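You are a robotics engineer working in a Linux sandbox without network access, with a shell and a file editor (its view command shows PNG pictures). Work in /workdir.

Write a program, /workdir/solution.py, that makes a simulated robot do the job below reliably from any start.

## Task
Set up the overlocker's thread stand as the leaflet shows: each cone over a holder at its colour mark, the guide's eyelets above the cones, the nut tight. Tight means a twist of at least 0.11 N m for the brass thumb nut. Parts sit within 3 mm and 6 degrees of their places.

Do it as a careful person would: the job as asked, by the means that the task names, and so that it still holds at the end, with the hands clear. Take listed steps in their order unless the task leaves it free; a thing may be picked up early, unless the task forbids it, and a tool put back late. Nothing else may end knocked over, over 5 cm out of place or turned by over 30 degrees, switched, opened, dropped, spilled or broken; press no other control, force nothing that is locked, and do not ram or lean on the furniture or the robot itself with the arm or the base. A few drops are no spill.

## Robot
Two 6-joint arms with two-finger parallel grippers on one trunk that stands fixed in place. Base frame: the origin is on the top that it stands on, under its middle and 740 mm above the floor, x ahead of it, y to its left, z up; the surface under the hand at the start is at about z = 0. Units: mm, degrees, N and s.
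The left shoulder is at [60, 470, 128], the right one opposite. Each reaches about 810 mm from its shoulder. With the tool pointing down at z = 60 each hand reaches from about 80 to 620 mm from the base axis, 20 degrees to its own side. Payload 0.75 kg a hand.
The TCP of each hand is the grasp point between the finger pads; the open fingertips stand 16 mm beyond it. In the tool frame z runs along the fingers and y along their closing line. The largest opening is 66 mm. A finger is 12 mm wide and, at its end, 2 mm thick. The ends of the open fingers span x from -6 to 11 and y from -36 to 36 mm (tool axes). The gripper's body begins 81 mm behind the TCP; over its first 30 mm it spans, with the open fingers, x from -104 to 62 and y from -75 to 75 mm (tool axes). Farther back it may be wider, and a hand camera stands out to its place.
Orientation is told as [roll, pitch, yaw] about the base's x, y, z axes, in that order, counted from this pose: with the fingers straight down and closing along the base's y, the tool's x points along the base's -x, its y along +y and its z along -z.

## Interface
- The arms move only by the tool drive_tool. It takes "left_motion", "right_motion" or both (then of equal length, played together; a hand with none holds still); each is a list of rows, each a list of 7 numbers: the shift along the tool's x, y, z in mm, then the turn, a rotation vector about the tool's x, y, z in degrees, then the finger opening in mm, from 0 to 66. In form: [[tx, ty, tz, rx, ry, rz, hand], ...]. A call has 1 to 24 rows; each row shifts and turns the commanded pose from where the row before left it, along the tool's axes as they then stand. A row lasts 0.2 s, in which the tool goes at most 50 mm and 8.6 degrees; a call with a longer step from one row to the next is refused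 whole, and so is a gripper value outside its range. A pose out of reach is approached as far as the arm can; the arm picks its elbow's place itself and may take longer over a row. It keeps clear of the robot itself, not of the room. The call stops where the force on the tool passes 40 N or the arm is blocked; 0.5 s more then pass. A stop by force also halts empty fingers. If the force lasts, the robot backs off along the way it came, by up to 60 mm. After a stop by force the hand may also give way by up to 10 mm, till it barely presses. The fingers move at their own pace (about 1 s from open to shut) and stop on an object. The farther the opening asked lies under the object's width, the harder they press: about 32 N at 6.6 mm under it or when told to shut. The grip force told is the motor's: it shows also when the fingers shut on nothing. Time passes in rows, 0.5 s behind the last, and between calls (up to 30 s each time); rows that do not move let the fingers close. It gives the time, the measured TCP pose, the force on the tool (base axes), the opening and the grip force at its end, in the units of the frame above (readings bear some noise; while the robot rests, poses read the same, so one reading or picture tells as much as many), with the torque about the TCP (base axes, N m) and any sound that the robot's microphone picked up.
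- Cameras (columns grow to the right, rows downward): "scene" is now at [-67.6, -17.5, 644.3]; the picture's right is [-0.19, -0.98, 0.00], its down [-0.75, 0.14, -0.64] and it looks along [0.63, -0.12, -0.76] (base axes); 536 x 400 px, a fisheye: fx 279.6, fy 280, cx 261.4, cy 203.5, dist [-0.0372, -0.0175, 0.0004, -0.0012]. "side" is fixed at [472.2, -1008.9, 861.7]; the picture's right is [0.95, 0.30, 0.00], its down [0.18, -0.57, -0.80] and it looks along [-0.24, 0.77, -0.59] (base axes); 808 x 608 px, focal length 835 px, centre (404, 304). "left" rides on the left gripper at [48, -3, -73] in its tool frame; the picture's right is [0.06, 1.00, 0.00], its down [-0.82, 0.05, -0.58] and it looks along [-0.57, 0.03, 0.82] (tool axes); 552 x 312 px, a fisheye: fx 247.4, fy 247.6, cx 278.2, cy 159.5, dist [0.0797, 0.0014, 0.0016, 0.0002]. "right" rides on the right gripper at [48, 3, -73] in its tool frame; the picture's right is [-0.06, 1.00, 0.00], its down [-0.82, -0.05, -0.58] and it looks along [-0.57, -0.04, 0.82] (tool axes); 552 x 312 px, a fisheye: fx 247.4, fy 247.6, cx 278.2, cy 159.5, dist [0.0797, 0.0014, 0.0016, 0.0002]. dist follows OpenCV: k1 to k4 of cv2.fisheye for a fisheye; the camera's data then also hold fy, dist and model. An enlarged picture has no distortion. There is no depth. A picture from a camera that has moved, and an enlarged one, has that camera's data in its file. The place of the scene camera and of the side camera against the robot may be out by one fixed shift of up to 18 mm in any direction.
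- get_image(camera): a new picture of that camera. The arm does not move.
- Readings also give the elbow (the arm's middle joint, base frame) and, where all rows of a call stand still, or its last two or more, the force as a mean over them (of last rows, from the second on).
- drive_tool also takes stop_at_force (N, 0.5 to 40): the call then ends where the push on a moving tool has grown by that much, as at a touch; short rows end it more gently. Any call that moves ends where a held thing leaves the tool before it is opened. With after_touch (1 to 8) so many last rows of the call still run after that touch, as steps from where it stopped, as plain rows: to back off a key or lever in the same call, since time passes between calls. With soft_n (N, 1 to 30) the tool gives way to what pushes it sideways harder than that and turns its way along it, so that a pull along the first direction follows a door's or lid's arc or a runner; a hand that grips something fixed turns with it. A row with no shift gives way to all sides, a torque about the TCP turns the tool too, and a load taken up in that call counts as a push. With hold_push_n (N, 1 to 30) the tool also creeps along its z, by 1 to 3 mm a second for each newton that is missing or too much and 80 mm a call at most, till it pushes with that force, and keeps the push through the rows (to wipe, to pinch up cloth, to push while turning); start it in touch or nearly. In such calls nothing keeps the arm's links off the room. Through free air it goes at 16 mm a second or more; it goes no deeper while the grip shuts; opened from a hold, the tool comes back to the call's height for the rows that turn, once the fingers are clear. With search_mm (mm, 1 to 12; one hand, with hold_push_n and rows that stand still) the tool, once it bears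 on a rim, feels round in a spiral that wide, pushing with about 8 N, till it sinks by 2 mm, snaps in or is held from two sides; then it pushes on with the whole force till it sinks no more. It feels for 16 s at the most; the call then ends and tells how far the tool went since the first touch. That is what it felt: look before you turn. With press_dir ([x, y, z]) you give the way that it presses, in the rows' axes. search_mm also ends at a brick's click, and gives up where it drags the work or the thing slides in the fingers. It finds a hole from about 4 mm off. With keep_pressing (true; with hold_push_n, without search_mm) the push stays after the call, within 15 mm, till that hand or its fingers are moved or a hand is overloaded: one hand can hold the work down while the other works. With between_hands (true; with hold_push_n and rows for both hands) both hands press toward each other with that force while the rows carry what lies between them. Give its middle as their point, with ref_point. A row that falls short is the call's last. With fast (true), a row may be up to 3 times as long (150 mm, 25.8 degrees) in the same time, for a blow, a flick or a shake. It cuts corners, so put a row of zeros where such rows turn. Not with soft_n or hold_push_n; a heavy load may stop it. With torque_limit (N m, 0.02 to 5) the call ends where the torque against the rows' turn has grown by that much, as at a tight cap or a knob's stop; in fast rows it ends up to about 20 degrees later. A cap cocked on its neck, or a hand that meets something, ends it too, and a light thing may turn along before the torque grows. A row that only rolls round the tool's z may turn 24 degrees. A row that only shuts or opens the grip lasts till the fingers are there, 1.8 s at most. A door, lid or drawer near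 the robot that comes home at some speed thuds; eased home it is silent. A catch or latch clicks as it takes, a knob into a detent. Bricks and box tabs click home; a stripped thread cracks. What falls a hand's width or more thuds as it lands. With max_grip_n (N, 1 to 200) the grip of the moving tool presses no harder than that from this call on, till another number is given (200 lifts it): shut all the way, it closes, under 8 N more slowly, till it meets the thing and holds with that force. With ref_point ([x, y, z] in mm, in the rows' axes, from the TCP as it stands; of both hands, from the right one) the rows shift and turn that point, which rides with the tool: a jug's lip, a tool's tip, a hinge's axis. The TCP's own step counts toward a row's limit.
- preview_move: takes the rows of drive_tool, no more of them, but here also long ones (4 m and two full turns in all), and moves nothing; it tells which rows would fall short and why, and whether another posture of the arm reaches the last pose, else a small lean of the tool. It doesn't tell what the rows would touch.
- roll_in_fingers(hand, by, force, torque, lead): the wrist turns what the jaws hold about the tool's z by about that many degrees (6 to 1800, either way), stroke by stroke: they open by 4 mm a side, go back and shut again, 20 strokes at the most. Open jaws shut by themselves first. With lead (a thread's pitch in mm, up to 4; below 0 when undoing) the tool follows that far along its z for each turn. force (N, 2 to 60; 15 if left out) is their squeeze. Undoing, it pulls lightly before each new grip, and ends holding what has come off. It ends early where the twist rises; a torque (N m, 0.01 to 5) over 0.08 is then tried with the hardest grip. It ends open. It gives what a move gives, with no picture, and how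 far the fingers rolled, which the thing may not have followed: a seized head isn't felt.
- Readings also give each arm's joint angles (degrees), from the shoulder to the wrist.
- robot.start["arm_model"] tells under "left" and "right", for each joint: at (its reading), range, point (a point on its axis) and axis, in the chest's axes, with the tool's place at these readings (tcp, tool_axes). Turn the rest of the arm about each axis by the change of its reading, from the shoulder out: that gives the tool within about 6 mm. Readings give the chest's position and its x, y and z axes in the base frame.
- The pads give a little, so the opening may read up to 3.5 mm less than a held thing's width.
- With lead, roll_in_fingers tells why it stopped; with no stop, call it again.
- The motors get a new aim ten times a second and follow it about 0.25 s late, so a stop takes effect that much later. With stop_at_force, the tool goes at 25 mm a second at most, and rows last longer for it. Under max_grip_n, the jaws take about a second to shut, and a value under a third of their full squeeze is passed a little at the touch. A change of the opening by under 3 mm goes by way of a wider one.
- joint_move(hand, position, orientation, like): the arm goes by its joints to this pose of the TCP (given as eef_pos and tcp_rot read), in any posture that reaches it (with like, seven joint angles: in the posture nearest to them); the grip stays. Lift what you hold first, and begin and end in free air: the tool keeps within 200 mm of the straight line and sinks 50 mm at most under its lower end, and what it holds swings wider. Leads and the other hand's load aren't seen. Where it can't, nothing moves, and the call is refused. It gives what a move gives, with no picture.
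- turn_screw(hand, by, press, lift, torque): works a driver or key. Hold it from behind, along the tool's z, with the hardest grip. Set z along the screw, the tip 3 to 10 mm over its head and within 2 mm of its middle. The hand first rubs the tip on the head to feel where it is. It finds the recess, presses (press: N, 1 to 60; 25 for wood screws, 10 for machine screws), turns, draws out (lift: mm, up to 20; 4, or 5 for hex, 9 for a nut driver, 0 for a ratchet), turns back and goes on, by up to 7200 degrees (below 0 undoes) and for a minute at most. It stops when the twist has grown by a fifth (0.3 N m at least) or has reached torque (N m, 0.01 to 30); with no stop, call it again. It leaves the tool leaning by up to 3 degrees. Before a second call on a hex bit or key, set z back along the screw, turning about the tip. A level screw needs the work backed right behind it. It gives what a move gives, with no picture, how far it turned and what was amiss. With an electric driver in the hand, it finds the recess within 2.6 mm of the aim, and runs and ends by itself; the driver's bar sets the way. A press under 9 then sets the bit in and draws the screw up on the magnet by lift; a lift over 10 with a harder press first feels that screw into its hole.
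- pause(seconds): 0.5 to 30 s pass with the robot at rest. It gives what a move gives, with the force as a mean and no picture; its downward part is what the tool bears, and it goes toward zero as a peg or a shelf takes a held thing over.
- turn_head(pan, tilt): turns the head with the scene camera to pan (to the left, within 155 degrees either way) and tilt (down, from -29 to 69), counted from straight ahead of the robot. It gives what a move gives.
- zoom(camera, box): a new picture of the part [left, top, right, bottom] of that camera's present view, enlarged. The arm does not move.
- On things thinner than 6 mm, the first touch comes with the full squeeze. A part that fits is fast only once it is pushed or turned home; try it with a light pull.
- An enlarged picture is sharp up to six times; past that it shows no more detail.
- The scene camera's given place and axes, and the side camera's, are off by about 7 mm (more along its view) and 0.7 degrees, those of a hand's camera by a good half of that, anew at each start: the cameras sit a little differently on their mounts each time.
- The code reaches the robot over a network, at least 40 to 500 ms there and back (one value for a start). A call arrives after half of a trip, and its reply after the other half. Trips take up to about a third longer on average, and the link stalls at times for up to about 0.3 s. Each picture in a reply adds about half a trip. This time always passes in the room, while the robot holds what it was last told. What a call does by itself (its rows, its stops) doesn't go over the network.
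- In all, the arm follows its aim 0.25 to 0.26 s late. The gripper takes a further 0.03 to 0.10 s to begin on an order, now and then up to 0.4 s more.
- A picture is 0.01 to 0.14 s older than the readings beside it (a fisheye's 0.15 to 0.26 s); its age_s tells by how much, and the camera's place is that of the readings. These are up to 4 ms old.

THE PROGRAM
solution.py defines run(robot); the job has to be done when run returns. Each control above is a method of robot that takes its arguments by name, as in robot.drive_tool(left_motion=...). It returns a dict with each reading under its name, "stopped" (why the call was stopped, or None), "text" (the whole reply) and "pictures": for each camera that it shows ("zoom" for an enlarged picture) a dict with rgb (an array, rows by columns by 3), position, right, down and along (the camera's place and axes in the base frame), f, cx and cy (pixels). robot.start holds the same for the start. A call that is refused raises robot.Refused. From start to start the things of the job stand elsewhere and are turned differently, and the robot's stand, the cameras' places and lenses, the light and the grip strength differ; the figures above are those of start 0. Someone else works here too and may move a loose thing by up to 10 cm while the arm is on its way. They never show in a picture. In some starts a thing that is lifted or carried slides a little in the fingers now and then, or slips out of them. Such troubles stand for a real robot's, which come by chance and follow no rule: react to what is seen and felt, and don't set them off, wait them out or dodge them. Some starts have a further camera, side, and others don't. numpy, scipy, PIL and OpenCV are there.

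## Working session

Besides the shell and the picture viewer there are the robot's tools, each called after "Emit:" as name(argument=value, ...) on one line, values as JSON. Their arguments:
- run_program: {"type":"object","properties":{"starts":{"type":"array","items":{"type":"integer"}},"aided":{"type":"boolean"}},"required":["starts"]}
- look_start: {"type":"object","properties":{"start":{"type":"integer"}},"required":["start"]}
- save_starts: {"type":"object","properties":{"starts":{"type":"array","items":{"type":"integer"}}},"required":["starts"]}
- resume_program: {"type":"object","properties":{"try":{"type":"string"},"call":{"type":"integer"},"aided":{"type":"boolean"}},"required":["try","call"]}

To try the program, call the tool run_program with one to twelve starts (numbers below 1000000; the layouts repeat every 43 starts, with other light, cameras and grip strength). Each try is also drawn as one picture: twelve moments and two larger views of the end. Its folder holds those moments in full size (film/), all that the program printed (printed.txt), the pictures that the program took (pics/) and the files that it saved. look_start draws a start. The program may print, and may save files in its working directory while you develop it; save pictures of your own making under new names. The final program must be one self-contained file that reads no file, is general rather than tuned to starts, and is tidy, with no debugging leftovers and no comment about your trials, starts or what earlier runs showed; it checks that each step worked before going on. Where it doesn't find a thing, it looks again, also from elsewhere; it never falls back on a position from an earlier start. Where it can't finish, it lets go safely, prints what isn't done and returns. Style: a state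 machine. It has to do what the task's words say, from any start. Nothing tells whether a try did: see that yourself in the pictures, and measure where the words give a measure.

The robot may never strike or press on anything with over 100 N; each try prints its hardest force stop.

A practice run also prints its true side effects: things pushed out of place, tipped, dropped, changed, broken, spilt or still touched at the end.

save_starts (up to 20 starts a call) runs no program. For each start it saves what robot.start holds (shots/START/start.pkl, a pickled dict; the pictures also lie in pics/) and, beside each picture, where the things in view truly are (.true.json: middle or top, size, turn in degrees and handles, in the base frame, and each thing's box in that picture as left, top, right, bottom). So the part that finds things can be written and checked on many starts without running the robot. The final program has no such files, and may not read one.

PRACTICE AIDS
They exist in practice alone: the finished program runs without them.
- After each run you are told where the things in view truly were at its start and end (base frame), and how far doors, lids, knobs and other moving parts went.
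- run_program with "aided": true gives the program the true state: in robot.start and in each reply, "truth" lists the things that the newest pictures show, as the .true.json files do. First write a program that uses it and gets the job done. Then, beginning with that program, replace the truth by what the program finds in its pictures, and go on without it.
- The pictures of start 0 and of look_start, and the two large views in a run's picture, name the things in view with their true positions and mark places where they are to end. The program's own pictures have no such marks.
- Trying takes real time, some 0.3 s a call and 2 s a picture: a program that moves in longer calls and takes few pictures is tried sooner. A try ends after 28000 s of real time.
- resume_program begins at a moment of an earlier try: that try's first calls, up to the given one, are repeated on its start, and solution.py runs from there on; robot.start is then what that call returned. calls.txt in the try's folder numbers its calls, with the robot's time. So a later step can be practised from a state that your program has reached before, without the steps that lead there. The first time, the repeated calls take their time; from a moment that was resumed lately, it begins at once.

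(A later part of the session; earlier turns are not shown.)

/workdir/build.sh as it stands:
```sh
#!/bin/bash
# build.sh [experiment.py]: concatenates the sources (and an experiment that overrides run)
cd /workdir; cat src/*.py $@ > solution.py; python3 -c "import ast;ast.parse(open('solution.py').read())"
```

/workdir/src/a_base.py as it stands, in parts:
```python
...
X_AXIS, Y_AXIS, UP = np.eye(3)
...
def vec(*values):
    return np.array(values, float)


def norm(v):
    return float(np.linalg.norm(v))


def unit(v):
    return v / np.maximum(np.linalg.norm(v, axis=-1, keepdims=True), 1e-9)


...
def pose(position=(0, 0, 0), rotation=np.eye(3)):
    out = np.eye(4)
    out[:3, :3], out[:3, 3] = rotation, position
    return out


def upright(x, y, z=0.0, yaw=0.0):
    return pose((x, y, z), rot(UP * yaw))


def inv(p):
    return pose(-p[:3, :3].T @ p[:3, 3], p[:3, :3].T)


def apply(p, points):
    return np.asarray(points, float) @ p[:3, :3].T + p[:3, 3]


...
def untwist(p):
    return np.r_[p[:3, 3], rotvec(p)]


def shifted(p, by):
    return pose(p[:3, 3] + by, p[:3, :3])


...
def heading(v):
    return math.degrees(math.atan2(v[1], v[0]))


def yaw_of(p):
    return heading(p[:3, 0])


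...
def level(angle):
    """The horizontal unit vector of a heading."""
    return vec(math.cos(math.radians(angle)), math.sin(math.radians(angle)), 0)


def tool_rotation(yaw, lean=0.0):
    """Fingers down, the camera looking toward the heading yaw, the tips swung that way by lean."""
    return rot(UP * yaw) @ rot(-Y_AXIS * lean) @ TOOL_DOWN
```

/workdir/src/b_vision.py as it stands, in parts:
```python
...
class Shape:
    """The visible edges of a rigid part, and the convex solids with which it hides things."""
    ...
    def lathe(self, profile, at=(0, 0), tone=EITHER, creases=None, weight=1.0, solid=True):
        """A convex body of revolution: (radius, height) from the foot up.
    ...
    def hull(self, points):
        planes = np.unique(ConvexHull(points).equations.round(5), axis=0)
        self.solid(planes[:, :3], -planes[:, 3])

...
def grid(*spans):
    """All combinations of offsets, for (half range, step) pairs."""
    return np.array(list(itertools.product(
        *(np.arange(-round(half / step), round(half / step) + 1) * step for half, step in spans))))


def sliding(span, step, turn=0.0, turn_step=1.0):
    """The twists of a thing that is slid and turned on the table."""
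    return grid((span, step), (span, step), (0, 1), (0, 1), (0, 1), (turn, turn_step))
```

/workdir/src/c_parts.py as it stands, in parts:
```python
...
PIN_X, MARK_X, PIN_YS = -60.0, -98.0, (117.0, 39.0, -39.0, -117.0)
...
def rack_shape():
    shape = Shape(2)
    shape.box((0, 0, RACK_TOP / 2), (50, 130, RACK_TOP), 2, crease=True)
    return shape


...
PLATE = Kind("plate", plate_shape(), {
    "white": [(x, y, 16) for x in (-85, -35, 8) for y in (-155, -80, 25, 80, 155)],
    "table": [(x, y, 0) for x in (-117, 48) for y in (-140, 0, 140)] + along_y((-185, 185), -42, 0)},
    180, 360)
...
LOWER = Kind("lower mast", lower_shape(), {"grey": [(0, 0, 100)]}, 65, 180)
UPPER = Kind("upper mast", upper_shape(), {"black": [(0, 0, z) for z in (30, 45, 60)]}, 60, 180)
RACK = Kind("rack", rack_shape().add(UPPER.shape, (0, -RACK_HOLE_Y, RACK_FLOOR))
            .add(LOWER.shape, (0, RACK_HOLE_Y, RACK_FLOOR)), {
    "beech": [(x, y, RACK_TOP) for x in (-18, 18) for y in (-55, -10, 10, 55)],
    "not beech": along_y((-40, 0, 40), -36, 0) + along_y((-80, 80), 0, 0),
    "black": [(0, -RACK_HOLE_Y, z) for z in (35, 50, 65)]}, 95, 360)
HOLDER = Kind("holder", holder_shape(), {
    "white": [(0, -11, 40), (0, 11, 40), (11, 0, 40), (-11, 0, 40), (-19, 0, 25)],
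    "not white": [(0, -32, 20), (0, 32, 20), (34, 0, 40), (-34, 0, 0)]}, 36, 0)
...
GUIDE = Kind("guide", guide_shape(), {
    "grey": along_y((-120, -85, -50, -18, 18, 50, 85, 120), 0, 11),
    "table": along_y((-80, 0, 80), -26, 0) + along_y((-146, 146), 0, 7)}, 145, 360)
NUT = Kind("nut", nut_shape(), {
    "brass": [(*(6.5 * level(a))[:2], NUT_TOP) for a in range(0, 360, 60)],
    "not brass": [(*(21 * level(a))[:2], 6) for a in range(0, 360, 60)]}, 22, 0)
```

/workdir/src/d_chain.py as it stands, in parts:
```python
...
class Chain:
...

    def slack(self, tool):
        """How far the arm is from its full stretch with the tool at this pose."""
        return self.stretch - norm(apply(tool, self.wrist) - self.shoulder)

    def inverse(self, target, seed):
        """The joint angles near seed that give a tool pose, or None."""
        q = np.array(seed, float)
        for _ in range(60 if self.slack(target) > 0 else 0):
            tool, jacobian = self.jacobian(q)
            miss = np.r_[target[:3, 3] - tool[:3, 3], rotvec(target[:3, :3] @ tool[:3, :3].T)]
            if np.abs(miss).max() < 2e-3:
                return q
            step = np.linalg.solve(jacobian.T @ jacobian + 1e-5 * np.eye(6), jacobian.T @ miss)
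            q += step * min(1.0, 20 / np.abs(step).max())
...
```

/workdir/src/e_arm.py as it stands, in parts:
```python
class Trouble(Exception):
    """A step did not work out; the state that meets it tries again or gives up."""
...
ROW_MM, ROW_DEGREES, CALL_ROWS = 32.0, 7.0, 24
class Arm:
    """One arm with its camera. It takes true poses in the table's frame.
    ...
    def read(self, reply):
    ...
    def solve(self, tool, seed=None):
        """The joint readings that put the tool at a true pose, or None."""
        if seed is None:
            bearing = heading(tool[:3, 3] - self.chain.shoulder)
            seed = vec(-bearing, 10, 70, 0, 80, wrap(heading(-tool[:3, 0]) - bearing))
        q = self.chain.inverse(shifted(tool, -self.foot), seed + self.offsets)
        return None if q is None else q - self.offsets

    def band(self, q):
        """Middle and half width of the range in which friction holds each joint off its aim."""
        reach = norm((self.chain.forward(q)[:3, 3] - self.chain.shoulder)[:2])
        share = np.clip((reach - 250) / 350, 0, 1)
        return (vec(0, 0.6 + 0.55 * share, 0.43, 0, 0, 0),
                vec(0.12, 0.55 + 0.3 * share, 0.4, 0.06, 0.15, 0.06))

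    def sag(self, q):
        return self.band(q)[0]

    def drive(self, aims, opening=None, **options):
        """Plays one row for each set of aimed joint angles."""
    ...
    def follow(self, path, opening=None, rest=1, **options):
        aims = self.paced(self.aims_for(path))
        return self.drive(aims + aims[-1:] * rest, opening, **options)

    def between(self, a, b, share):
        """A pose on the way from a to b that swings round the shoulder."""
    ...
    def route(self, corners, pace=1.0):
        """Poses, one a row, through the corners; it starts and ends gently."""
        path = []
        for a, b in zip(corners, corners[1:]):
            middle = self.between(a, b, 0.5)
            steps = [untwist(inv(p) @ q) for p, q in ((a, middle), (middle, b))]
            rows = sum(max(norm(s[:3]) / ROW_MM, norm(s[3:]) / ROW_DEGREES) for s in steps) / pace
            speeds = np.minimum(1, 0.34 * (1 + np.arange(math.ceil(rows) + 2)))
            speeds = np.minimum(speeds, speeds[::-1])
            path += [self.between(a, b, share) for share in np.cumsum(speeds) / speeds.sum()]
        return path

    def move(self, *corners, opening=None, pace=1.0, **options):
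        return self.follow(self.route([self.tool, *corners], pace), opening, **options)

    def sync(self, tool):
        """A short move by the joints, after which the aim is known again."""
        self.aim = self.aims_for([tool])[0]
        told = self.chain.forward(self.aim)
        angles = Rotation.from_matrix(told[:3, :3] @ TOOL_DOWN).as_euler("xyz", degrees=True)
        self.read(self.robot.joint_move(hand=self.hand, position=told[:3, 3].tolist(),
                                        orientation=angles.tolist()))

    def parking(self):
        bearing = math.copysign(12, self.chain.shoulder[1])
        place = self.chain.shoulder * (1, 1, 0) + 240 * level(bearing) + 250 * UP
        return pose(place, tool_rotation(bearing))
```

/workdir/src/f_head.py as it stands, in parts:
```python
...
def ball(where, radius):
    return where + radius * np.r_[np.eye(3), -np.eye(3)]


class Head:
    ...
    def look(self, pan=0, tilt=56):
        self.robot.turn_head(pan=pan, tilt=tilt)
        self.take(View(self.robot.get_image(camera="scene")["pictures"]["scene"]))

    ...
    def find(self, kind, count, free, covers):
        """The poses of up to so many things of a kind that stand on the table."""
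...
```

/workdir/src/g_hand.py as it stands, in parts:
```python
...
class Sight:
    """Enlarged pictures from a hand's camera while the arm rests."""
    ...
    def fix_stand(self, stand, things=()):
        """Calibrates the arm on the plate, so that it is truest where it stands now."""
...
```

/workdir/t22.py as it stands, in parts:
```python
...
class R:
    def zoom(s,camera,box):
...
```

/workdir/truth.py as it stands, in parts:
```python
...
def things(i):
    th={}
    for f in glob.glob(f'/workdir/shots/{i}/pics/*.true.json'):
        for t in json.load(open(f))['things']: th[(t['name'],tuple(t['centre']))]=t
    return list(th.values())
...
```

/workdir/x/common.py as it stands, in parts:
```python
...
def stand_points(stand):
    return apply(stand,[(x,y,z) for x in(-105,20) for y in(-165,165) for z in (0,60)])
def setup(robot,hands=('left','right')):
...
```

View /workdir/v/a.png

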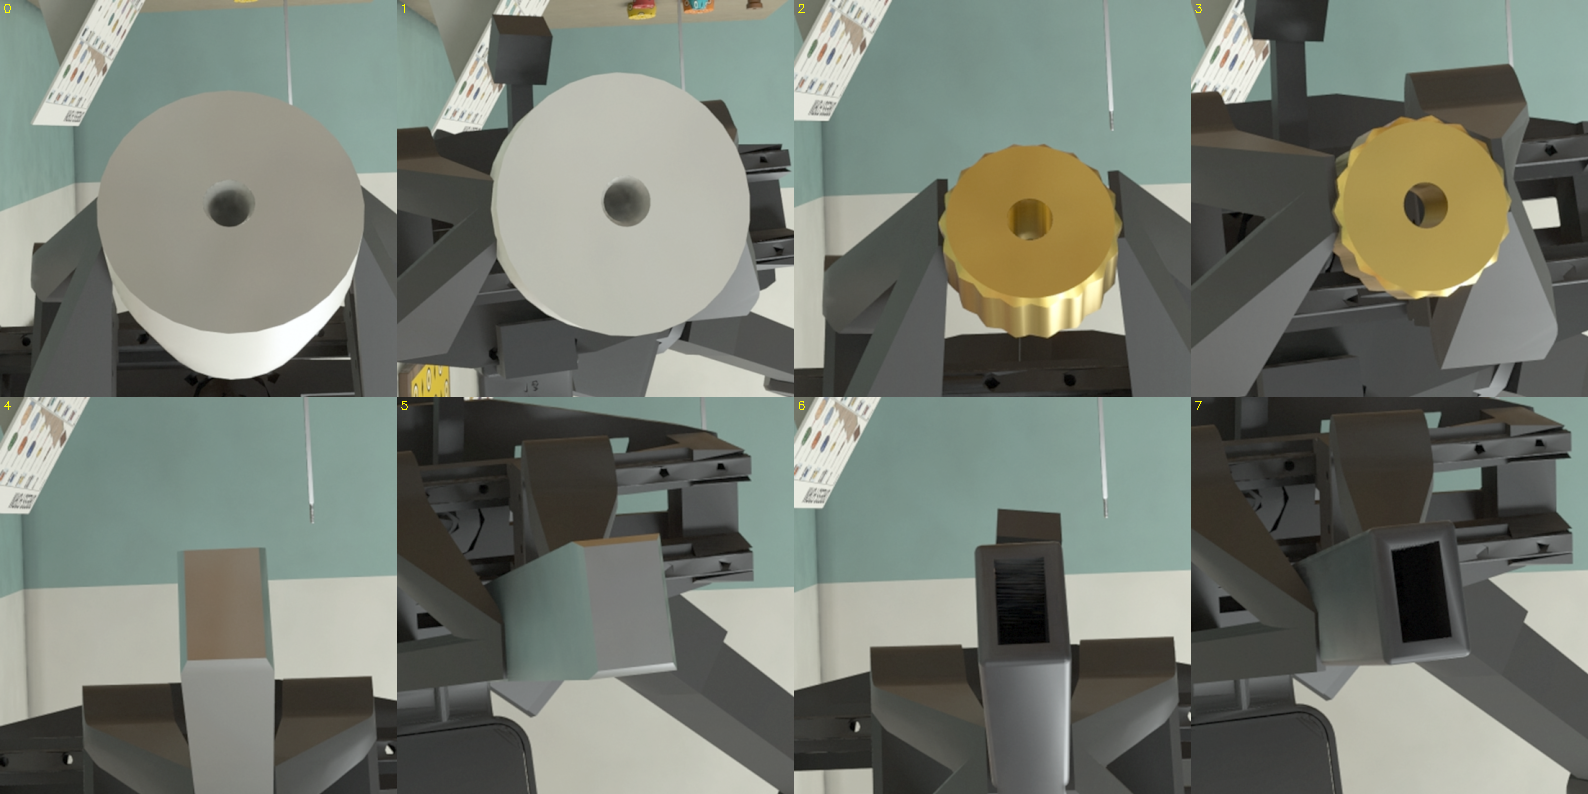

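View /workdir/v/b.png

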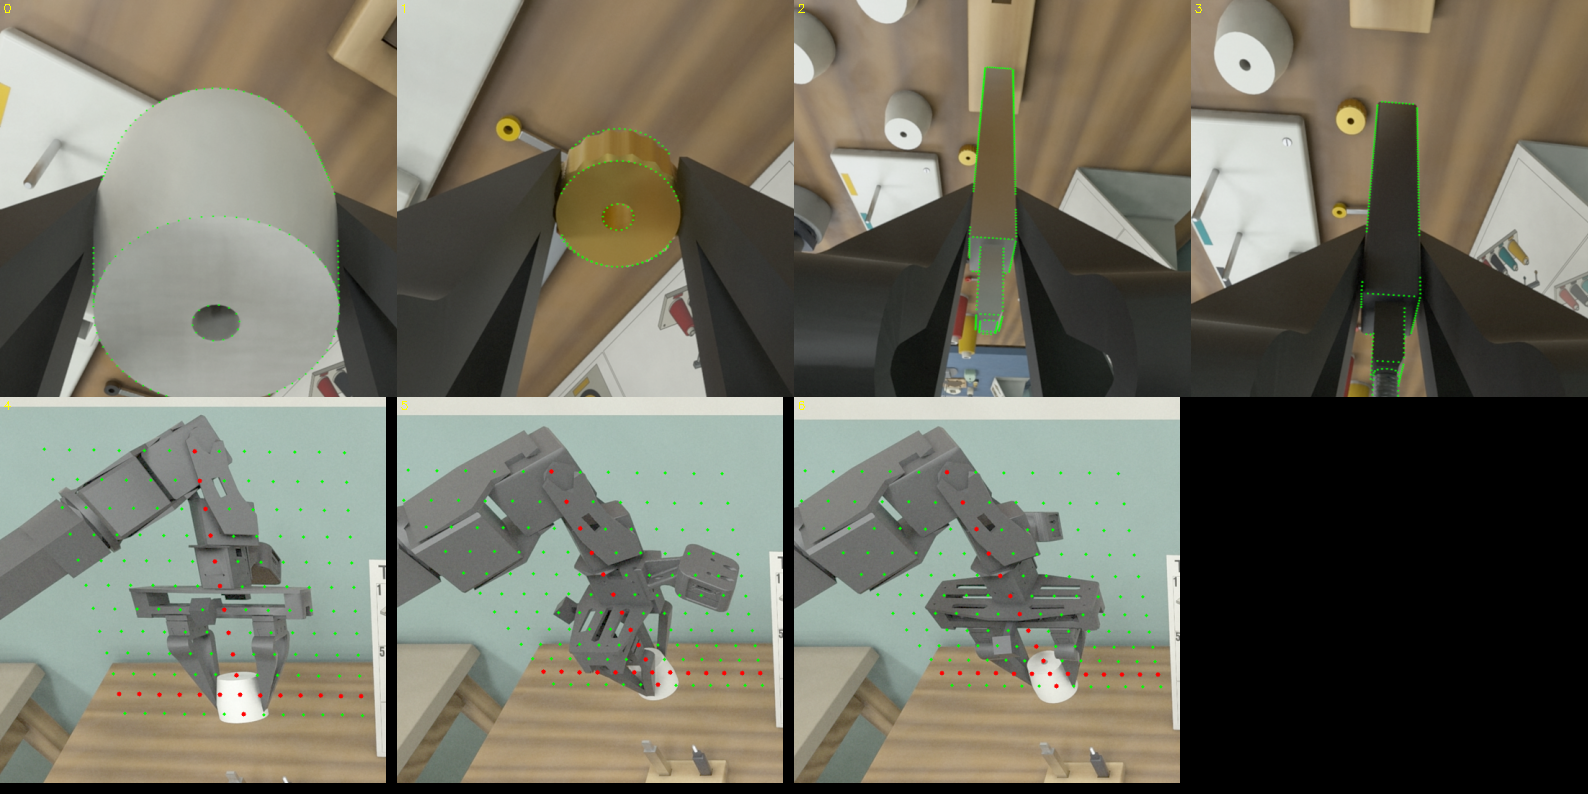

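```bash
cd /workdir && cat > src/h_plan.py <<'E'
# ---------------------------------------------------------------------------------- planning

PINCH = vec(3, 0, 10)       # the middle of the fingertips' pads in the tool's frame


def lattice(xs, ys, zs, radius):
    return [(x, y, z, radius) for x in xs for y in ys for z in zs]


HAND_BODY = np.array(
    lattice((-14, 0, 14), np.linspace(-72, 72, 11), (-90,), 10)
    + lattice((-28, 28), np.linspace(-28, 28, 5), (-90,), 10)
    + lattice((53,), (0,), (-78,), 14) + lattice((-55, -72, -88), (-12, 12), (-100, -130), 17)
    + lattice((0,), (0,), (-120, -150, -180, -205), 38), float)
FINGER = np.array(
    lattice((-2, 7), (2,), (13,), 3) + lattice((-3, 7), (5,), (3,), 5)
    + lattice((-4, 6), (8,), (-10,), 8) + lattice((-6, 6), (13,), (-27,), 12)
    + lattice((-6, 6), (15,), (-47, -67), 14), float)
TIP_GRACE = 9.0     # the fingertips may come this much nearer to what lies under them


def hand_balls(opening):
    """Balls (x, y, z, radius) that fill the gripper, in the tool's frame."""
    finger = FINGER + (0, opening / 2, 0, 0)
    return np.r_[finger, finger * (1, -1, 1, 1), HAND_BODY]


def robot_shape(arms):
    """The head's pole and the arms' feet."""
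    shape = Shape()
    shape.lathe([(52, 0), (52, 90)], weight=0)
    shape.hull([c + 30 * level(a) for c in (vec(0, 0, 60), vec(-100, 0, 640)) for a in range(0, 360, 45)])
    for arm in arms:
        shape.lathe([(104, 0), (104, 15)], arm.chain.shoulder[:2], weight=0)
        shape.lathe([(68, 0), (68, 160)], arm.chain.shoulder[:2], weight=0)
    return shape


class Room:
    """What stands in the way: the table, and shapes at their poses."""

    def __init__(self, things):
        normals, offsets = [UP[None]], [np.zeros(1)]
        for shape, at in things:
            for n, d in shape.solids:
                normals.append(n @ at[:3, :3].T)
                offsets.append(d + normals[-1] @ at[:3, 3])
        self.firsts = np.cumsum([0] + [len(d) for d in offsets[:-1]])
        self.normals = np.concatenate(normals).astype(np.float32)
        self.offsets = np.concatenate(offsets).astype(np.float32)[:, None]

    def distance(self, points):
        heights = self.normals @ points.astype(np.float32).T - self.offsets
        return np.maximum.reduceat(heights, self.firsts).min(0)

    def clearance(self, tool, balls):
        points = apply(tool, balls[:, :3])
        points[:2 * len(FINGER), 2] += TIP_GRACE * (balls[:2 * len(FINGER), 2] > -20)
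        return float((self.distance(points) - balls[:, 3]).min())


def ease(arm, tools, room, balls):
    """How well an arm can take these tool poses: 1 with room to spare, under 0 not at all."""
    score = min(1.0, *(arm.slack(tool) / 20 for tool in tools))
    for tool in tools:
        if score <= 0:
            return score - 1
        score = min(score, room.clearance(tool, balls) / 12)
    for tool in (tools[0], tools[-1]):
        q = arm.solve(tool) if score > 0 else None
        if q is None:
            return -1.0
        limits = arm.chain.limits
        score = min(score, (q - limits[:, 0]).min() / 8, (limits[:, 1] - q).min() / 8, (q[4] - 8) / 12)
    return score


def gripping(part, point, turn, lean):
    """The tool's pose when it pinches a part at a point, heading so far off the part's x."""
    return part @ pose(point, tool_rotation(turn, lean)) @ pose(-PINCH)


def backed(tool, distance):
    return tool @ pose((0, 0, -distance))


def find_route(arm, goal, room, balls):
    """Corners of a low way to a pose that keeps the hand and its load clear of things."""
    start, best = arm.tool, (-math.inf, None)
    lowest = min(start[2, 3], goal[2, 3])
    for height, pull in itertools.product(lowest + np.arange(0, 260, 20), (0, 50, 110, 180)):
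        cost = 0.02 * (height - lowest) + 0.015 * pull
        if 24 - cost <= best[0]:
            continue
        for first, last in itertools.product((0, pull), repeat=2) if pull else [(0, 0)]:
            corners = [start]
            for end, inward in ((start, first), (goal, last)):
                corners.append(arm.drawn_in(shifted(end, UP * max(0, height - end[2, 3])), inward))
            corners.append(goal)
            path = arm.route(corners, pace=0.6)
            if min(arm.slack(tool) for tool in path) < min(3, arm.slack(start) - 1):
                continue
            # Near its two ends a way may be as tight as the ends themselves are.
            ends = [(end, max(0, 24 - room.clearance(end, balls))) for end in (start, goal)]
            score = 24 - cost
            for tool in path:
                grace = max(tight - 0.3 * norm((tool - end)[:3, 3]) for end, tight in ends)
                score = min(score, room.clearance(tool, balls) + max(grace, 0) - cost)
                if score <= best[0]:
                    break
            else:
                best = (score, corners[1:], cost)
    if best[1] is None or best[0] + best[2] < 6:
        raise Trouble(f"the {arm.hand} arm has no free way to {goal[:3, 3].round()}")
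    return best[1]


E
python3 - <<'E'
import os
os.chdir('/workdir')
s=open('src/e_arm.py').read()
s=s.replace('''    def band(self, q):''','''    def slack(self, tool):
        """How far the arm is from its full stretch with the tool at a true pose."""
        return self.chain.slack(shifted(tool, -self.foot))

    def drawn_in(self, tool, distance):
        """The pose moved toward the shoulder by this much, or as much more as brings it in reach."""
        inward = unit((self.chain.shoulder - tool[:3, 3]) * (1, 1, 0))
        distance = min(distance, max(0, norm((self.chain.shoulder - tool[:3, 3])[:2]) - 230))
        while self.slack(shifted(tool, inward * distance)) < 4 and distance < 300:
            distance += 5
        return shifted(tool, inward * distance)

    def band(self, q):''')
s=s.replace('''            rows = sum(max(norm(s[:3]) / ROW_MM, norm(s[3:]) / ROW_DEGREES) for s in steps) / pace
''','''            rows = sum(max(norm(s[:3]) / ROW_MM, norm(s[3:]) / ROW_DEGREES) for s in steps) / pace
            if rows < 1e-3:
                continue
''')
open('src/e_arm.py','w').write(s)
E
cat > x/ins1.py <<'E'
def run(robot):
    arms,head,W=setup(robot,('left',)); a=arms['left']; L=[]
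    a.move(a.parking(),opening=66); head.look()
    rack=head.find(RACK,1,head.free,[])[0]; hold=head.find(HOLDER,4,head.free,[]); nut=head.find(NUT,1,head.free,[])[0]; guide=head.find(GUIDE,1,head.free,[])[0]
    placed=[]
    jobs=[(HOLDER,hold[i],W@pose([-60,PIN_YS[i],16]),76,vec(0,0,14),None,0,66) for i in range(2)]
    jobs+=[(LOWER,rack@pose([0,35,4]),W@pose([0,0,16]),38,vec(0,0,75),-90,15,36),(UPPER,rack@pose([0,-35,4]),W@pose([0,0,106]),126,vec(0,0,50),-90,15,36),
           (GUIDE,guide,W@pose([0,0,176]),205,vec(0,0,9.5),-90,20,40),(NUT,nut,W@pose([0,0,190]),205,vec(0,0,9.5),None,0,50)]
    for kind,P,S,entry,gp,yaw,lean,op in jobs:
        print('=====',kind.name)
        turn=lambda P:heading(P[:3,3]-a.chain.shoulder)-yaw_of(P) if yaw is None else yaw
        G=gripping(P,gp,turn(P),lean); top=a.drawn_in(pose(G[:3,3]*(1,1,0)+250*UP,G[:3,:3]),0)
        a.move(a.drawn_in(shifted(a.tool,UP*(250-a.tool[2,3])),0),top,backed(G,55),opening=66)
        s=Sight(a,ball(apply(P,.8*gp),min(kind.size,70)+10))
        f=s.find(kind.shape,P,(8,8,3,.5,.5,2),sliding(9,1,3*(kind.period>0),1),[(rack_shape(),rack)]); print('loc',round(f.support,2),f.count,untwist(inv(P)@f.pose)); P=f.pose
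        G=gripping(upright(*P[:3,3],yaw_of(P)),gp,turn(P),lean); a.move(backed(G,20),opening=op); a.move(G,pace=.3); print('  at',untwist(inv(G)@a.tool))
        held=inv(a.tool)@P; a.drive([a.aim],0); print('  grip',a.opening); G=a.tool; held[1,3]-=apply(held,gp)[1]
        a.move(shifted(G,30*UP),pace=.4)
        T=gripping(S,gp,turn(S),lean); S=upright(*S[:3,3],yaw_of(T@held)) if yaw is None else S
        def at(z): return pose([*S[:2,3],z],S[:3,:3])@inv(held)
        zt=max(at(entry+14)[2,3],200)
        a.move(a.drawn_in(shifted(a.tool,UP*(zt-a.tool[2,3])),0),a.drawn_in(shifted(at(entry),UP*(zt+10-at(entry)[2,3])),0)); a.move(at(entry+12),pace=.4)
        for attempt in range(4):
            s=Sight(a,stand_points(W),apply(a.tool@held,[p for z in(0,gp[2]+15) for p in ball(z*UP,34 if kind in(HOLDER,GUIDE) else 20)]))
            views=s.views; s.views=views[:1]; before=s.camera
            ok=s.fix_stand(W,placed+[(kind.shape,s.tool@held)]); print('  stand',ok,round(s.seen.support,2),s.seen.count,'moved',untwist(inv(before)@s.camera))
            s.views=views[1:]; f=s.find(kind.shape,s.tool@held,(2,2,2,2,2,2),sliding(2,1)); print('  held',round(f.support,2),f.count,untwist(inv(s.tool@held)@f.pose),'sd',np.sqrt(np.diag(np.linalg.inv(f.information)))); held=inv(s.tool)@f.pose
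            L.append(dict(n=kind.name,v=[v.__dict__ for v in views],held=inv(s.camera)@f.pose,W=inv(s.camera)@W,mount=a.mount,g=s.opening,placed=[(sh,inv(s.camera)@p) for sh,p in []]))
            def rep(t): print('   ',t,untwist(inv(S)@a.tool@held)+vec(0,0,S[2,3],0,0,0),'F',a.force,'e',a.q-a.aim,a.reply['stopped'] or '')
            a.move(at(entry+7),pace=.1); rep('+7')
            for k in range(4):
                a.follow([at(entry+4-k*.7)]); rep('fine')
                if norm((inv(S)@a.tool@held)[:2,3])<.4: break
            a.follow([at(z) for z in np.linspace(entry+1,entry-8,5)],rest=2); rep('-8')
            if (a.tool@held)[2,3]<entry-3 or kind is NUT: break
            a.move(at(entry+12),pace=.2)
        if kind is NUT: break
        if kind is GUIDE: a.move(at(186),pace=.1,rest=2); rep('tenon')
        a.move(at(S[2,3]+3),pace=.15); rep('seat+3')
        base=a.aim.copy(); dq=a.solve(at(S[2,3]),a.q)-a.solve(at(S[2,3]+3),a.q)
        for k in (2,4,7,10)[:2 if kind is HOLDER else 4]:
            a.drive(list(np.linspace(a.aim,base+dq*k,4)[1:])+[base+dq*k]*2); rep(f'push {3*k-3}'); print('       ',a.reply['text'].split('\n')[0][:100] if 'ound' in a.reply['text'] else '',end='')
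        a.drive(list(np.linspace(a.aim,a.q-a.sag(a.q),4)[1:])); rep('relax')
        a.drive([a.aim],min(66,a.opening+16)); a.move(backed(a.tool,55),pace=.5,opening=None); a.drive([a.aim],66)
        s=Sight(a,stand_points(W),ball(apply(S,gp),min(kind.size,70))); views=s.views; s.views=views[:1]; ok=s.fix_stand(W,placed+[(kind.shape,S)]); s.views=views
        f=s.find(kind.shape,S,(1,1,4,1.5,1.5,2),grid((3,1),(3,1),(4,1)),placed+[(PLATE.shape,W)]); print('  check',ok,round(f.support,2),f.count,untwist(inv(S)@f.pose)); placed.append((kind.shape,f.pose))
        pickle.dump(L,open('log.pkl','wb'))
    pickle.dump(L,open('log.pkl','wb'))
    pickle.dump(dict(W=W,held=held,cal=(a.offsets,a.mount,a.foot,a.aim)),open('state.pkl','wb'))
    for k in range(3):
        r=robot.roll_in_fingers(hand='left',by=720,force=12,lead=1.0,torque=.13); a.read(r); print(r['text'][:260].replace('\n',' | ')); rep('roll')
        if 'twist' in r['text']: break
    robot.zoom(camera='left',box=[200,60,360,220])
E
./build.sh x/common.py x/ins1.py
```

```text
(no output)
```

Emit:
run_program(starts=[3], aided=true)

```text
start 3: the program crashed; ended at 303 s after 187 calls; force stops 0; side effects: none; picture: runs/014_start3/film.png
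truly, at the start (base frame, mm): white cone holder middle [121.0, 232.0, 20.0], turned -30.0 degrees; white cone holder middle [157.0, 352.0, 20.0], turned 176.0 degrees; white cone holder middle [201.0, 169.0, 20.0], turned -170.0 degrees; white cone holder middle [206.0, 281.0, 20.0], turned -157.0 degrees; yellow thread cone middle [259.0, -465.0, 55.0], turned 140.0 degrees; teal thread cone middle [12.0, -240.0, 55.0], turned 50.0 degrees; black thread cone middle [100.0, -329.0, 55.0], turned -101.0 degrees; red thread cone middle [230.0, -327.0, 55.0], turned -64.0 degrees; silver lower mast middle [290.0, 285.0, 59.0], turned -90.0 degrees; black upper mast middle [290.0, 215.0, 53.0], turned -90.0 degrees; grey thread guide middle [285.0, -96.0, 7.0], turned -87.0 degrees; brass thumb nut middle [264.0, 118.0, 6.0], turned 81.0 degrees; leaflet middle [486.0, -110.0, 133.0], turned -93.0 degrees
truly, at the end (base frame, mm): white cone holder middle [121.0, 232.0, 20.0], turned -30.0 degrees; white cone holder middle [157.0, 352.0, 20.0], turned 176.0 degrees; white cone holder middle [145.0, 67.0, 36.0], turned 171.0 degrees; white cone holder middle [145.0, -11.0, 36.0], turned 168.0 degrees; yellow thread cone middle [259.0, -465.0, 55.0], turned 140.0 degrees; teal thread cone middle [12.0, -240.0, 55.0], turned 50.0 degrees; black thread cone middle [100.0, -329.0, 55.0], turned -101.0 degrees; red thread cone middle [230.0, -327.0, 55.0], turned -64.0 degrees; silver lower mast middle [205.0, -50.0, 71.0], turned -90.0 degrees; black upper mast middle [204.0, -50.0, 155.0], turned -89.0 degrees; grey thread guide middle [175.0, -50.0, 183.0], turned -90.0 degrees; brass thumb nut middle [264.0, 118.0, 6.0], turned 81.0 degrees; leaflet middle [486.0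, -110.0, 133.0], turned -93.0 degrees
 
    fine [  0.55   1.36 199.33   0.87   0.35   0.05] F [  8.2 -24.8   6.1] e [-0.25  2.21  0.85  0.03 -0.08 -0.16] 
    fine [  0.49   0.22 201.35   0.48   0.22  -0.02] F [  6.  -19.8   3.7] e [-0.21  2.17  1.27  0.16 -0.38 -0.19] 
    -8 [  0.94   0.73 190.15   0.68   0.23   0.13] F [  7.9 -23.8   6. ] e [-0.24  2.26  0.54 -0.05 -0.05  0.04] 
    tenon [  1.06   0.09 188.77  -0.39   0.03  -0.19] F [  4.3 -13.9   6.5] e [-0.34  1.64 -0.08  0.23  0.15 -0.36] 
    seat+3 [  0.97  -1.59 188.03  -1.58  -0.19  -0.02] F [  5.  -11.5  16.9] e [-0.31 -0.57 -0.01  0.48 -0.51 -0.35] 
    push 3 [  1.    -1.38 187.97  -2.17  -0.34   0.09] F [  4.8 -10.1  19.8] e [-0.33 -1.11 -0.16  0.48 -0.45 -0.25] 
            push 9 [  0.64  -2.64 187.83  -2.96  -0.61   0.13] F [  4.1 -13.8  24.1] e [-0.23 -1.52 -0.44  0.44 -0.6  -0.13] 
            push 18 [ -0.07  -4.87 187.08  -3.94  -0.8    0.12] F [  5.6 -14.5  29.5] e [-0.11 -1.86 -1.22  0.54 -0.49 -0.02] 
            push 27 [ -0.79  -3.13 171.63  -3.06  -0.62   0.04] F [  4.6 -12.9  25.1] e [-0.06 -1.49 -0.8   0.46 -0.37 -0.07] 
            relax [ -1.12  -2.43 171.94  -3.36  -0.56   0.09] F [  5.9 -17.2   9.8] e [-0.05  0.67  1.04  0.19 -0.5  -0.07] 
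  check True 0.88 740 [ 0.26 -1.19  0.14 -0.05 -0.45 -0.09]
===== nut
loc 0.78 142 [ 0.69 -0.15 -0.93 -0.25 -0.22  0.  ]
  at [ -6.2    7.64 -22.89  -0.27  -2.92   2.37]
  grip 0.0
Traceback (most recent call last):
  File "solution.py", line 1242, in run
    a.move(a.drawn_in(shifted(a.tool,UP*(zt-a.tool[2,3])),0),a.drawn_in(shifted(at(entry),UP*(zt+10-at(entry)[2,3])),0)); a.move(at(entry+12),pace=.4)
                                                                                                                          ~~~~~~^^^^^^^^^^^^^^^^^^^^^^
  File "solution.py", line 859, in move
    return self.follow(self.route([self.tool, *corners], pace), opening, **options)
           ~~~~~~~~~~~^^^^^^^^^^^^^^^^^^^^^^^^^^^^^^^^^^^^^^^^^^^^^^^^^^^^^^^^^^^^^
  File "solution.py", line 828, in follow
    aims = self.paced(self.aims_for(path))
                      ~~~~~~~~~~~~~^^^^^^
  File "solution.py", line 809, in aims_for
    raise Trouble(f"the {self.hand} arm cannot reach {tool[:3, 3].round()}")
<run_path>.Trouble: the left arm cannot reach [195. -28. 266.]
```

```bash
cd /workdir && sed -n '7,200p' runs/014_start3/printed.txt | cut -c1-190 | head -95
```

```text
===== holder
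loc 0.99 188 [ 0.41 -0.45 -0.8   0.03  0.   -0.  ]
  at [-1.17  0.49 -0.65  0.06 -0.05 -0.08]
  grip 42.2
  stand True 0.87 330 moved [-0.08 -0.02  0.07 -0.02  0.   -0.01]
  held 0.92 155 [-0.21 -1.85  2.   -0.02  0.08 -0.01] sd [0.04 0.04 0.05 0.08 0.08 2.  ]
    +7 [ 0.7  -0.8  81.78 -0.14  0.03 -0.17] F [ 3.5 -9.7  3.5] e [-0.24  1.19  0.13  0.07 -0.19 -0.35] 
    fine [ 0.49 -0.5  77.88  0.15 -0.09 -0.18] F [-1.   4.2  1.7] e [-0.16  0.49 -0.01 -0.01  0.03 -0.25] 
    fine [-0.31  0.25 77.48  0.25 -0.09 -0.28] F [ 3.7 -9.1 -0.2] e [-0.04  1.8   0.02 -0.12  0.06 -0.24] 
    -8 [ 0.24 -0.06 67.76 -0.14  0.06  0.07] F [-1.1 -2.3  6.6] e [ 0.06  0.08  0.2  -0.02 -0.09 -0.06] 
    seat+3 [ 0.05 -0.2  18.27 -0.14  0.06  0.05] F [ 1.8 -3.5  6.8] e [-0.15  0.17  0.18  0.11 -0.15 -0.07] 
    push 3 [-0.02 -0.33 15.77 -0.24  0.08  0.04] F [ 2.  -3.9 13.8] e [-0.15 -0.2  -0.01  0.11  0.3  -0.08] 
            push 9 [-0.08 -0.74 15.56 -0.73  0.22  0.02] F [ 1.8 -3.4 22.2] e [-0.19 -0.99 -0.02  0.2   0.61 -0.17] 
            relax [-0.11 -0.84 15.66 -0.73  0.22  0.02] F [-2.3  9.3 -2.1] e [ 0.    0.86  0.4  -0.    0.03  0.  ] 
  check True 0.9 259 [-0.08  0.07 -0.18  0.1   0.    0.02]
===== holder
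loc 0.99 187 [-0.03 -0.11 -0.33  0.13  0.03 -0.47]
  at [-0.74  0.45  0.12  0.06 -0.09  0.28]
  grip 43.8
  stand True 0.93 157 moved [ 0.11  0.71 -0.64 -0.01  0.01 -0.02]
  held 0.88 142 [-0.24 -2.66  0.72 -0.15  0.    0.  ] sd [0.05 0.05 0.05 0.09 0.09 2.  ]
    +7 [ 1.55  2.98 76.84  0.86 -0.14 -0.03] F [  4.4 -19.6   0.9] e [-0.24  2.03  0.73  0.05  0.02 -0.21] 
    fine [ 1.11  0.5  76.75  0.17  0.02 -0.05] F [ 1.  -3.8 -4.3] e [-0.26  1.86  1.23 -0.01 -0.22 -0.26] 
    fine [ 1.08  0.41 77.15  0.17  0.02 -0.05] F [ 0.   3.6 -7.5] e [-0.26  1.83  1.06  0.11 -0.33 -0.26] 
    fine [ 0.91  0.21 77.66  0.07  0.03 -0.05] F [ 2.2 -7.4 -2.7] e [-0.24  1.75  0.97  0.1  -0.25 -0.24] 
    fine [ 0.25  0.44 78.06  0.07  0.03 -0.05] F [ 1.5 -1.9 -4. ] e [-0.16  1.62  0.89  0.1   0.   -0.15] 
    -8 [ 0.35  0.2  67.16 -0.13  0.06 -0.1 ] F [ 0.8 -3.   5.5] e [-0.17  0.1   0.38  0.1  -0.22 -0.22] 
    seat+3 [ 0.21  0.06 19.54 -0.13  0.02 -0.2 ] F [ 0.8 -3.3  5.7] e [-0.14  0.07  0.18  0.06  0.02 -0.29] 
    push 3 [ 0.22  0.16 16.24 -0.12  0.03 -0.22] F [ 0.9 -7.1 14.3] e [-0.15 -0.15  0.01  0.07  0.41 -0.31] 
            push 9 [-0.01 -1.46 15.76 -0.62  0.07 -0.13] F [ 0.5 -4.3 19.6] e [-0.13 -0.62 -0.31  0.04  0.7  -0.2 ] 
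            relax [ 0.12 -1.3  16.65 -0.61  0.17 -0.13] F [-1.4  5.9  0.3] e [-0.06  0.87  0.43  0.11  0.1  -0.09] 
  check True 0.91 256 [ 0.06 -0.55 -0.13  0.12  0.12  0.02]
===== lower mast
loc 0.99 270 [ 1.91  1.14  0.75 -0.18  0.16 -0.07]
  at [ 1.28  2.31 -0.08  0.07 -0.14  0.18]
  grip 11.0
  stand True 0.89 199 moved [ 0.02  0.32 -0.08 -0.01  0.   -0.01]
  held 0.86 220 [-0.54 -0.56  0.51 -0.53  0.44 -0.05] sd [0.06 0.11 0.19 0.11 0.04 0.21]
    +7 [ 1.54 -1.26 43.46 -0.14 -0.12  0.04] F [-5.8 19.3 -5.2] e [-0.2   0.49  0.76  0.   -0.18 -0.12] 
    fine [ 1.06  0.67 39.55  0.15  0.    0.1 ] F [  5.8 -17.8   3. ] e [-0.23  2.    0.22 -0.09 -0.05 -0.08] 
    fine [ 0.88  0.02 41.95  0.05 -0.01  0.11] F [-2.7  7.2 -7.5] e [-0.2   1.92  0.57 -0.1   0.08 -0.  ] 
    fine [ 0.21  1.41 38.94  0.24  0.11  0.08] F [  5.6 -16.6   2.2] e [-0.2   1.89  0.24 -0.02  0.16  0.05] 
    fine [ 0.12  0.41 39.34  0.04  0.09  0.07] F [ 0.6 -2.2 -3.8] e [-0.18  1.85  0.92  0.14  0.12  0.01] 
    -8 [-0.88 -0.09 28.83 -0.16  0.18 -0.11] F [-3.8  6.4  0.1] e [-0.15  0.17  0.43  0.22 -0.25 -0.17] 
    seat+3 [-0.67  0.21 16.92 -0.16  0.19 -0.16] F [ 2.9 -4.8  4.7] e [-0.2   0.18  0.59  0.39 -0.41 -0.43] 
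    push 3 [-0.17 -1.63 16.16 -0.65 -0.05 -0.14] F [  3.4 -10.2  14.5] e [-0.14 -0.18  0.25  0.28 -0.25 -0.31] 
            push 9 [ 0.5  -2.81 16.3  -1.04 -0.18 -0.03] F [ 1.4 -1.8 16.1] e [-0.16 -0.58 -0.2   0.23  0.18 -0.17] 
            push 18 [ 0.79 -5.44 15.77 -1.93 -0.36  0.06] F [ 1.7 -6.2 22.9] e [-0.15 -1.29 -0.5   0.32  0.28 -0.09] 
            push 27 [ 1.12 -8.01 15.6  -2.92 -0.64  0.17] F [ 2.6 -8.1 28. ] e [-0.09 -2.12 -0.62  0.31  0.2   0.07] 
            relax [ 0.95 -8.07 15.88 -3.03 -0.45  0.12] F [-1.3  1.9  0.6] e [-0.1   1.    0.49  0.29 -0.04 -0.25] 
  check True 0.96 503 [ 0.38  0.01 -0.14  0.03  0.    0.09]
===== upper mast
loc 0.92 195 [ 1.57 -0.51 -1.81 -0.2   0.2   0.39]
  at [ 0.83  0.25 -0.31  0.04  0.02  0.07]
  grip 10.8
  stand True 0.98 230 moved [ 0.11  0.25  0.09 -0.01  0.   -0.02]
  held 0.83 179 [ 0.33  1.07  0.08  0.27 -0.35 -0.22] sd [0.06 0.1  0.17 0.18 0.06 0.27]
    +7 [ -0.2    1.1  126.43   0.53   0.12  -0.06] F [  7.2 -22.3   6.7] e [-0.1   2.09  0.8  -0.09 -0.32 -0.16] 
    fine [ -0.08   0.08 128.43   0.23   0.09  -0.06] F [ 0.1 -0.2 -5. ] e [-0.06  2.08  0.71 -0.03  0.29 -0.11] 
    -8 [ -0.36   1.63 113.23   0.62   0.22   0.05] F [  6.7 -21.3   4.7] e [-0.14  2.13  0.37 -0.04  0.18  0.09] 
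    seat+3 [ -0.19   1.44 105.23   0.52   0.21   0.1 ] F [  6.6 -20.5   4.8] e [-0.16  2.1   0.25 -0.03  0.23  0.13] 
    push 3 [  0.14  -0.88 104.04  -0.17   0.04  -0.  ] F [  6.2 -20.8   8.9] e [-0.15  1.9  -0.23  0.04  0.21  0.02] 
            push 9 [  0.09  -1.   103.97  -0.75  -0.11  -0.11] F [  5.7 -17.7  11.5] e [-0.17  1.28 -0.25  0.1   0.26 -0.1 ] 
            push 18 [ -0.05  -1.33 104.15  -1.73  -0.4   -0.1 ] F [  5.5 -15.3  13.9] e [-0.15  0.29 -0.21  0.13  0.18 -0.1 ] 
            push 27 [  0.11  -2.07 104.15  -2.81  -0.7   -0.1 ] F [  4.3 -10.5  18.1] e [-0.16 -0.66 -0.17  0.2  -0.01 -0.14] 
            relax [  0.23  -2.49 104.27  -3.11  -0.73  -0.01] F [  6.5 -17.4   9.6] e [-0.02  0.86  0.78  0.06 -0.46  0.02] 
  check True 0.9 480 [ 0.19 -1.93 -1.56  0.03  0.05 -0.03]
===== guide
loc 0.87 381 [-0.15  0.55 -0.89  0.07 -0.08  0.11]
  at [1.51 0.57 1.24 0.27 0.2  0.07]
  grip 15.5
  stand True 0.97 143 moved [ 0.36  0.2   0.07 -0.02  0.04  0.03]
  held 0.94 174 [-0.09  1.64 -0.61  0.11  0.49  0.07] sd [0.12 0.22 0.15 0.11 0.6  0.02]
    +7 [  0.29   1.71 202.54   1.08   0.28  -0.09] F [  6.1 -17.8   3.6] e [-0.2   2.22  1.01  0.05 -0.07 -0.26] 
    fine [  1.02  -1.28 203.76   0.19   0.1    0.02] F [  4.4 -14.2   0.4] e [-0.2   2.27  1.12  0.01 -0.34 -0.17] 
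    fine [  1.03   0.01 204.15   0.49   0.13   0.03] F [ 2.8 -8.  -4.6] e [-0.22  2.27  0.84  0.05 -0.07 -0.12] 
    fine [  0.55   1.36 199.33   0.87   0.35   0.05] F [  8.2 -24.8   6.1] e [-0.25  2.21  0.85  0.03 -0.08 -0.16] 
    fine [  0.49   0.22 201.35   0.48   0.22  -0.02] F [  6.  -19.8   3.7] e [-0.21  2.17  1.27  0.16 -0.38 -0.19] 
    -8 [  0.94   0.73 190.15   0.68   0.23   0.13] F [  7.9 -23.8   6. ] e [-0.24  2.26  0.54 -0.05 -0.05  0.04] 
    tenon [  1.06   0.09 188.77  -0.39   0.03  -0.19] F [  4.3 -13.9   6.5] e [-0.34  1.64 -0.08  0.23  0.15 -0.36] 
    seat+3 [  0.97  -1.59 188.03  -1.58  -0.19  -0.02] F [  5.  -11.5  16.9] e [-0.31 -0.57 -0.01  0.48 -0.51 -0.35] 
    push 3 [  1.    -1.38 187.97  -2.17  -0.34   0.09] F [  4.8 -10.1  19.8] e [-0.33 -1.11 -0.16  0.48 -0.45 -0.25] 
            push 9 [  0.64  -2.64 187.83  -2.96  -0.61   0.13] F [  4.1 -13.8  24.1] e [-0.23 -1.52 -0.44  0.44 -0.6  -0.13] 
            push 18 [ -0.07  -4.87 187.08  -3.94  -0.8    0.12] F [  5.6 -14.5  29.5] e [-0.11 -1.86 -1.22  0.54 -0.49 -0.02] 
            push 27 [ -0.79  -3.13 171.63  -3.06  -0.62   0.04] F [  4.6 -12.9  25.1] e [-0.06 -1.49 -0.8   0.46 -0.37 -0.07] 
            relax [ -1.12  -2.43 171.94  -3.36  -0.56   0.09] F [  5.9 -17.2   9.8] e [-0.05  0.67  1.04  0.19 -0.5  -0.07] 
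  check True 0.88 740 [ 0.26 -1.19  0.14 -0.05 -0.45 -0.09]
===== nut
loc 0.78 142 [ 0.69 -0.15 -0.93 -0.25 -0.22  0.  ]
  at [ -6.2    7.64 -22.89  -0.27  -2.92   2.37]
  grip 0.0
Traceback (most recent call last):
```

View /workdir/runs/014_start3/film.png

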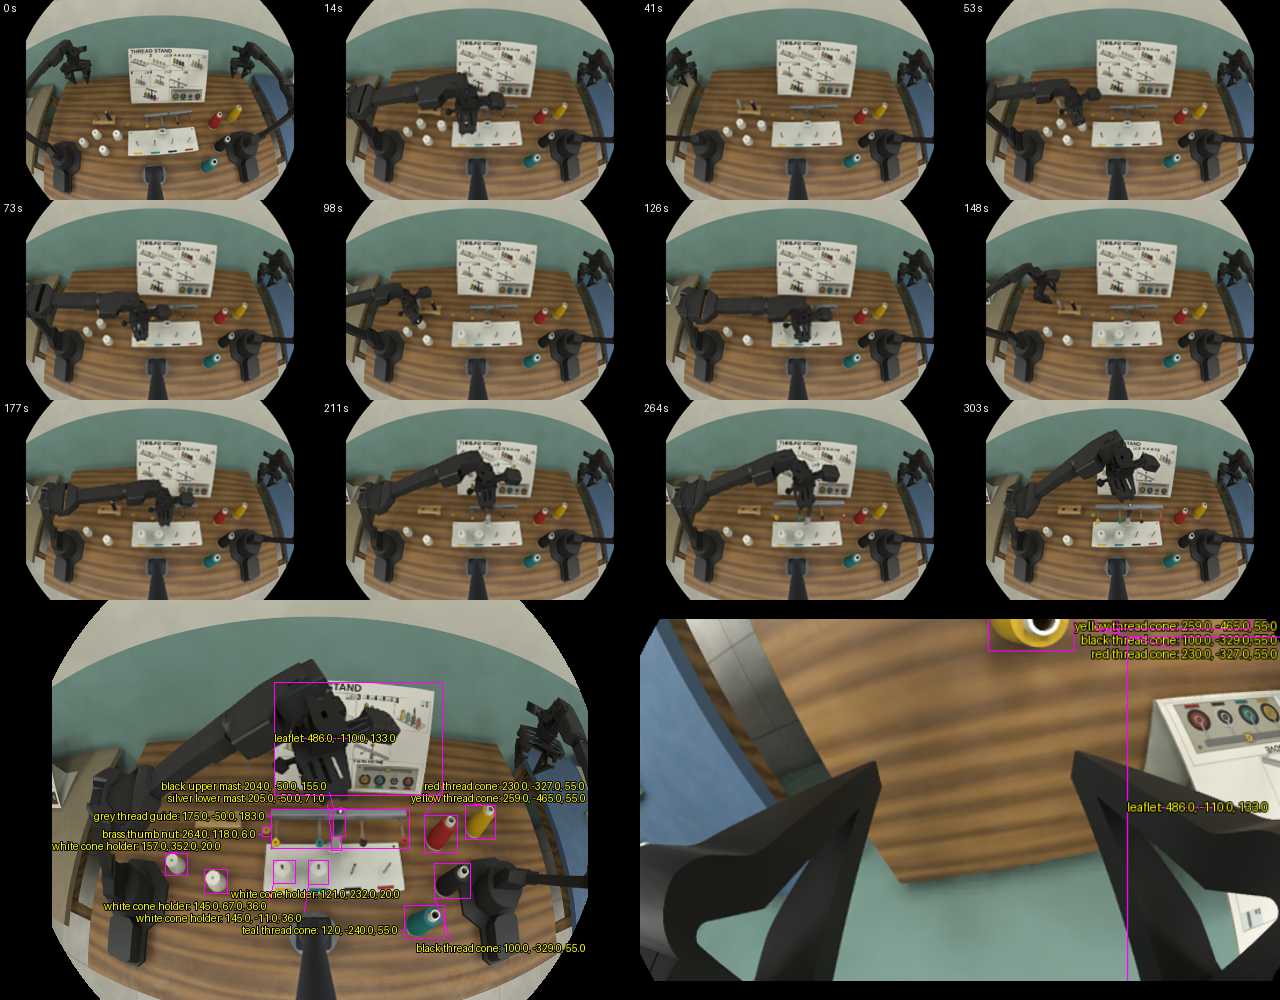

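```bash
cd /workdir && cat > x/fric.py <<'E'
def run(robot):
    a=Arm(robot,'left'); a.sync(a.between(a.tool,a.parking(),.05)); L=[]; rng=np.random.default_rng(1)
    for r,z,lean,yaw in [(200,160,0,0),(300,160,0,0),(400,160,0,20),(480,160,0,0),(530,170,0,-30),(600,170,25,0),(660,170,45,0),(560,260,20,-25),(450,260,0,0),(320,260,0,0),(450,160,35,-40)]:
        b=-62; T=pose(a.chain.shoulder*(1,1,0)+r*level(b)+z*UP,tool_rotation(b+yaw,lean)); a.move(T); q0=a.solve(T,a.q); c=q0-a.sag(q0)
        def rec(t,s): L.append(dict(t=t,s=s,q=a.q.copy(),aim=a.aim.copy(),W=np.r_[a.force,a.torque]))
        for s in (1,-1):
            s=s*vec(1,1,-1,1,1,1); h=a.band(q0)[1]
            a.drive(list(np.linspace(a.aim,c+s*(h+.5),4)[1:])); 
            for k in range(3): a.drive([a.aim+s*.15]); rec('edge',s)
            a.read(robot.pause(seconds=3)); rec('rest',s)
    pickle.dump((a.chain.__dict__,L),open('log.pkl','wb'))
E
./build.sh x/common.py x/fric.py
```

```text
(no output)
```

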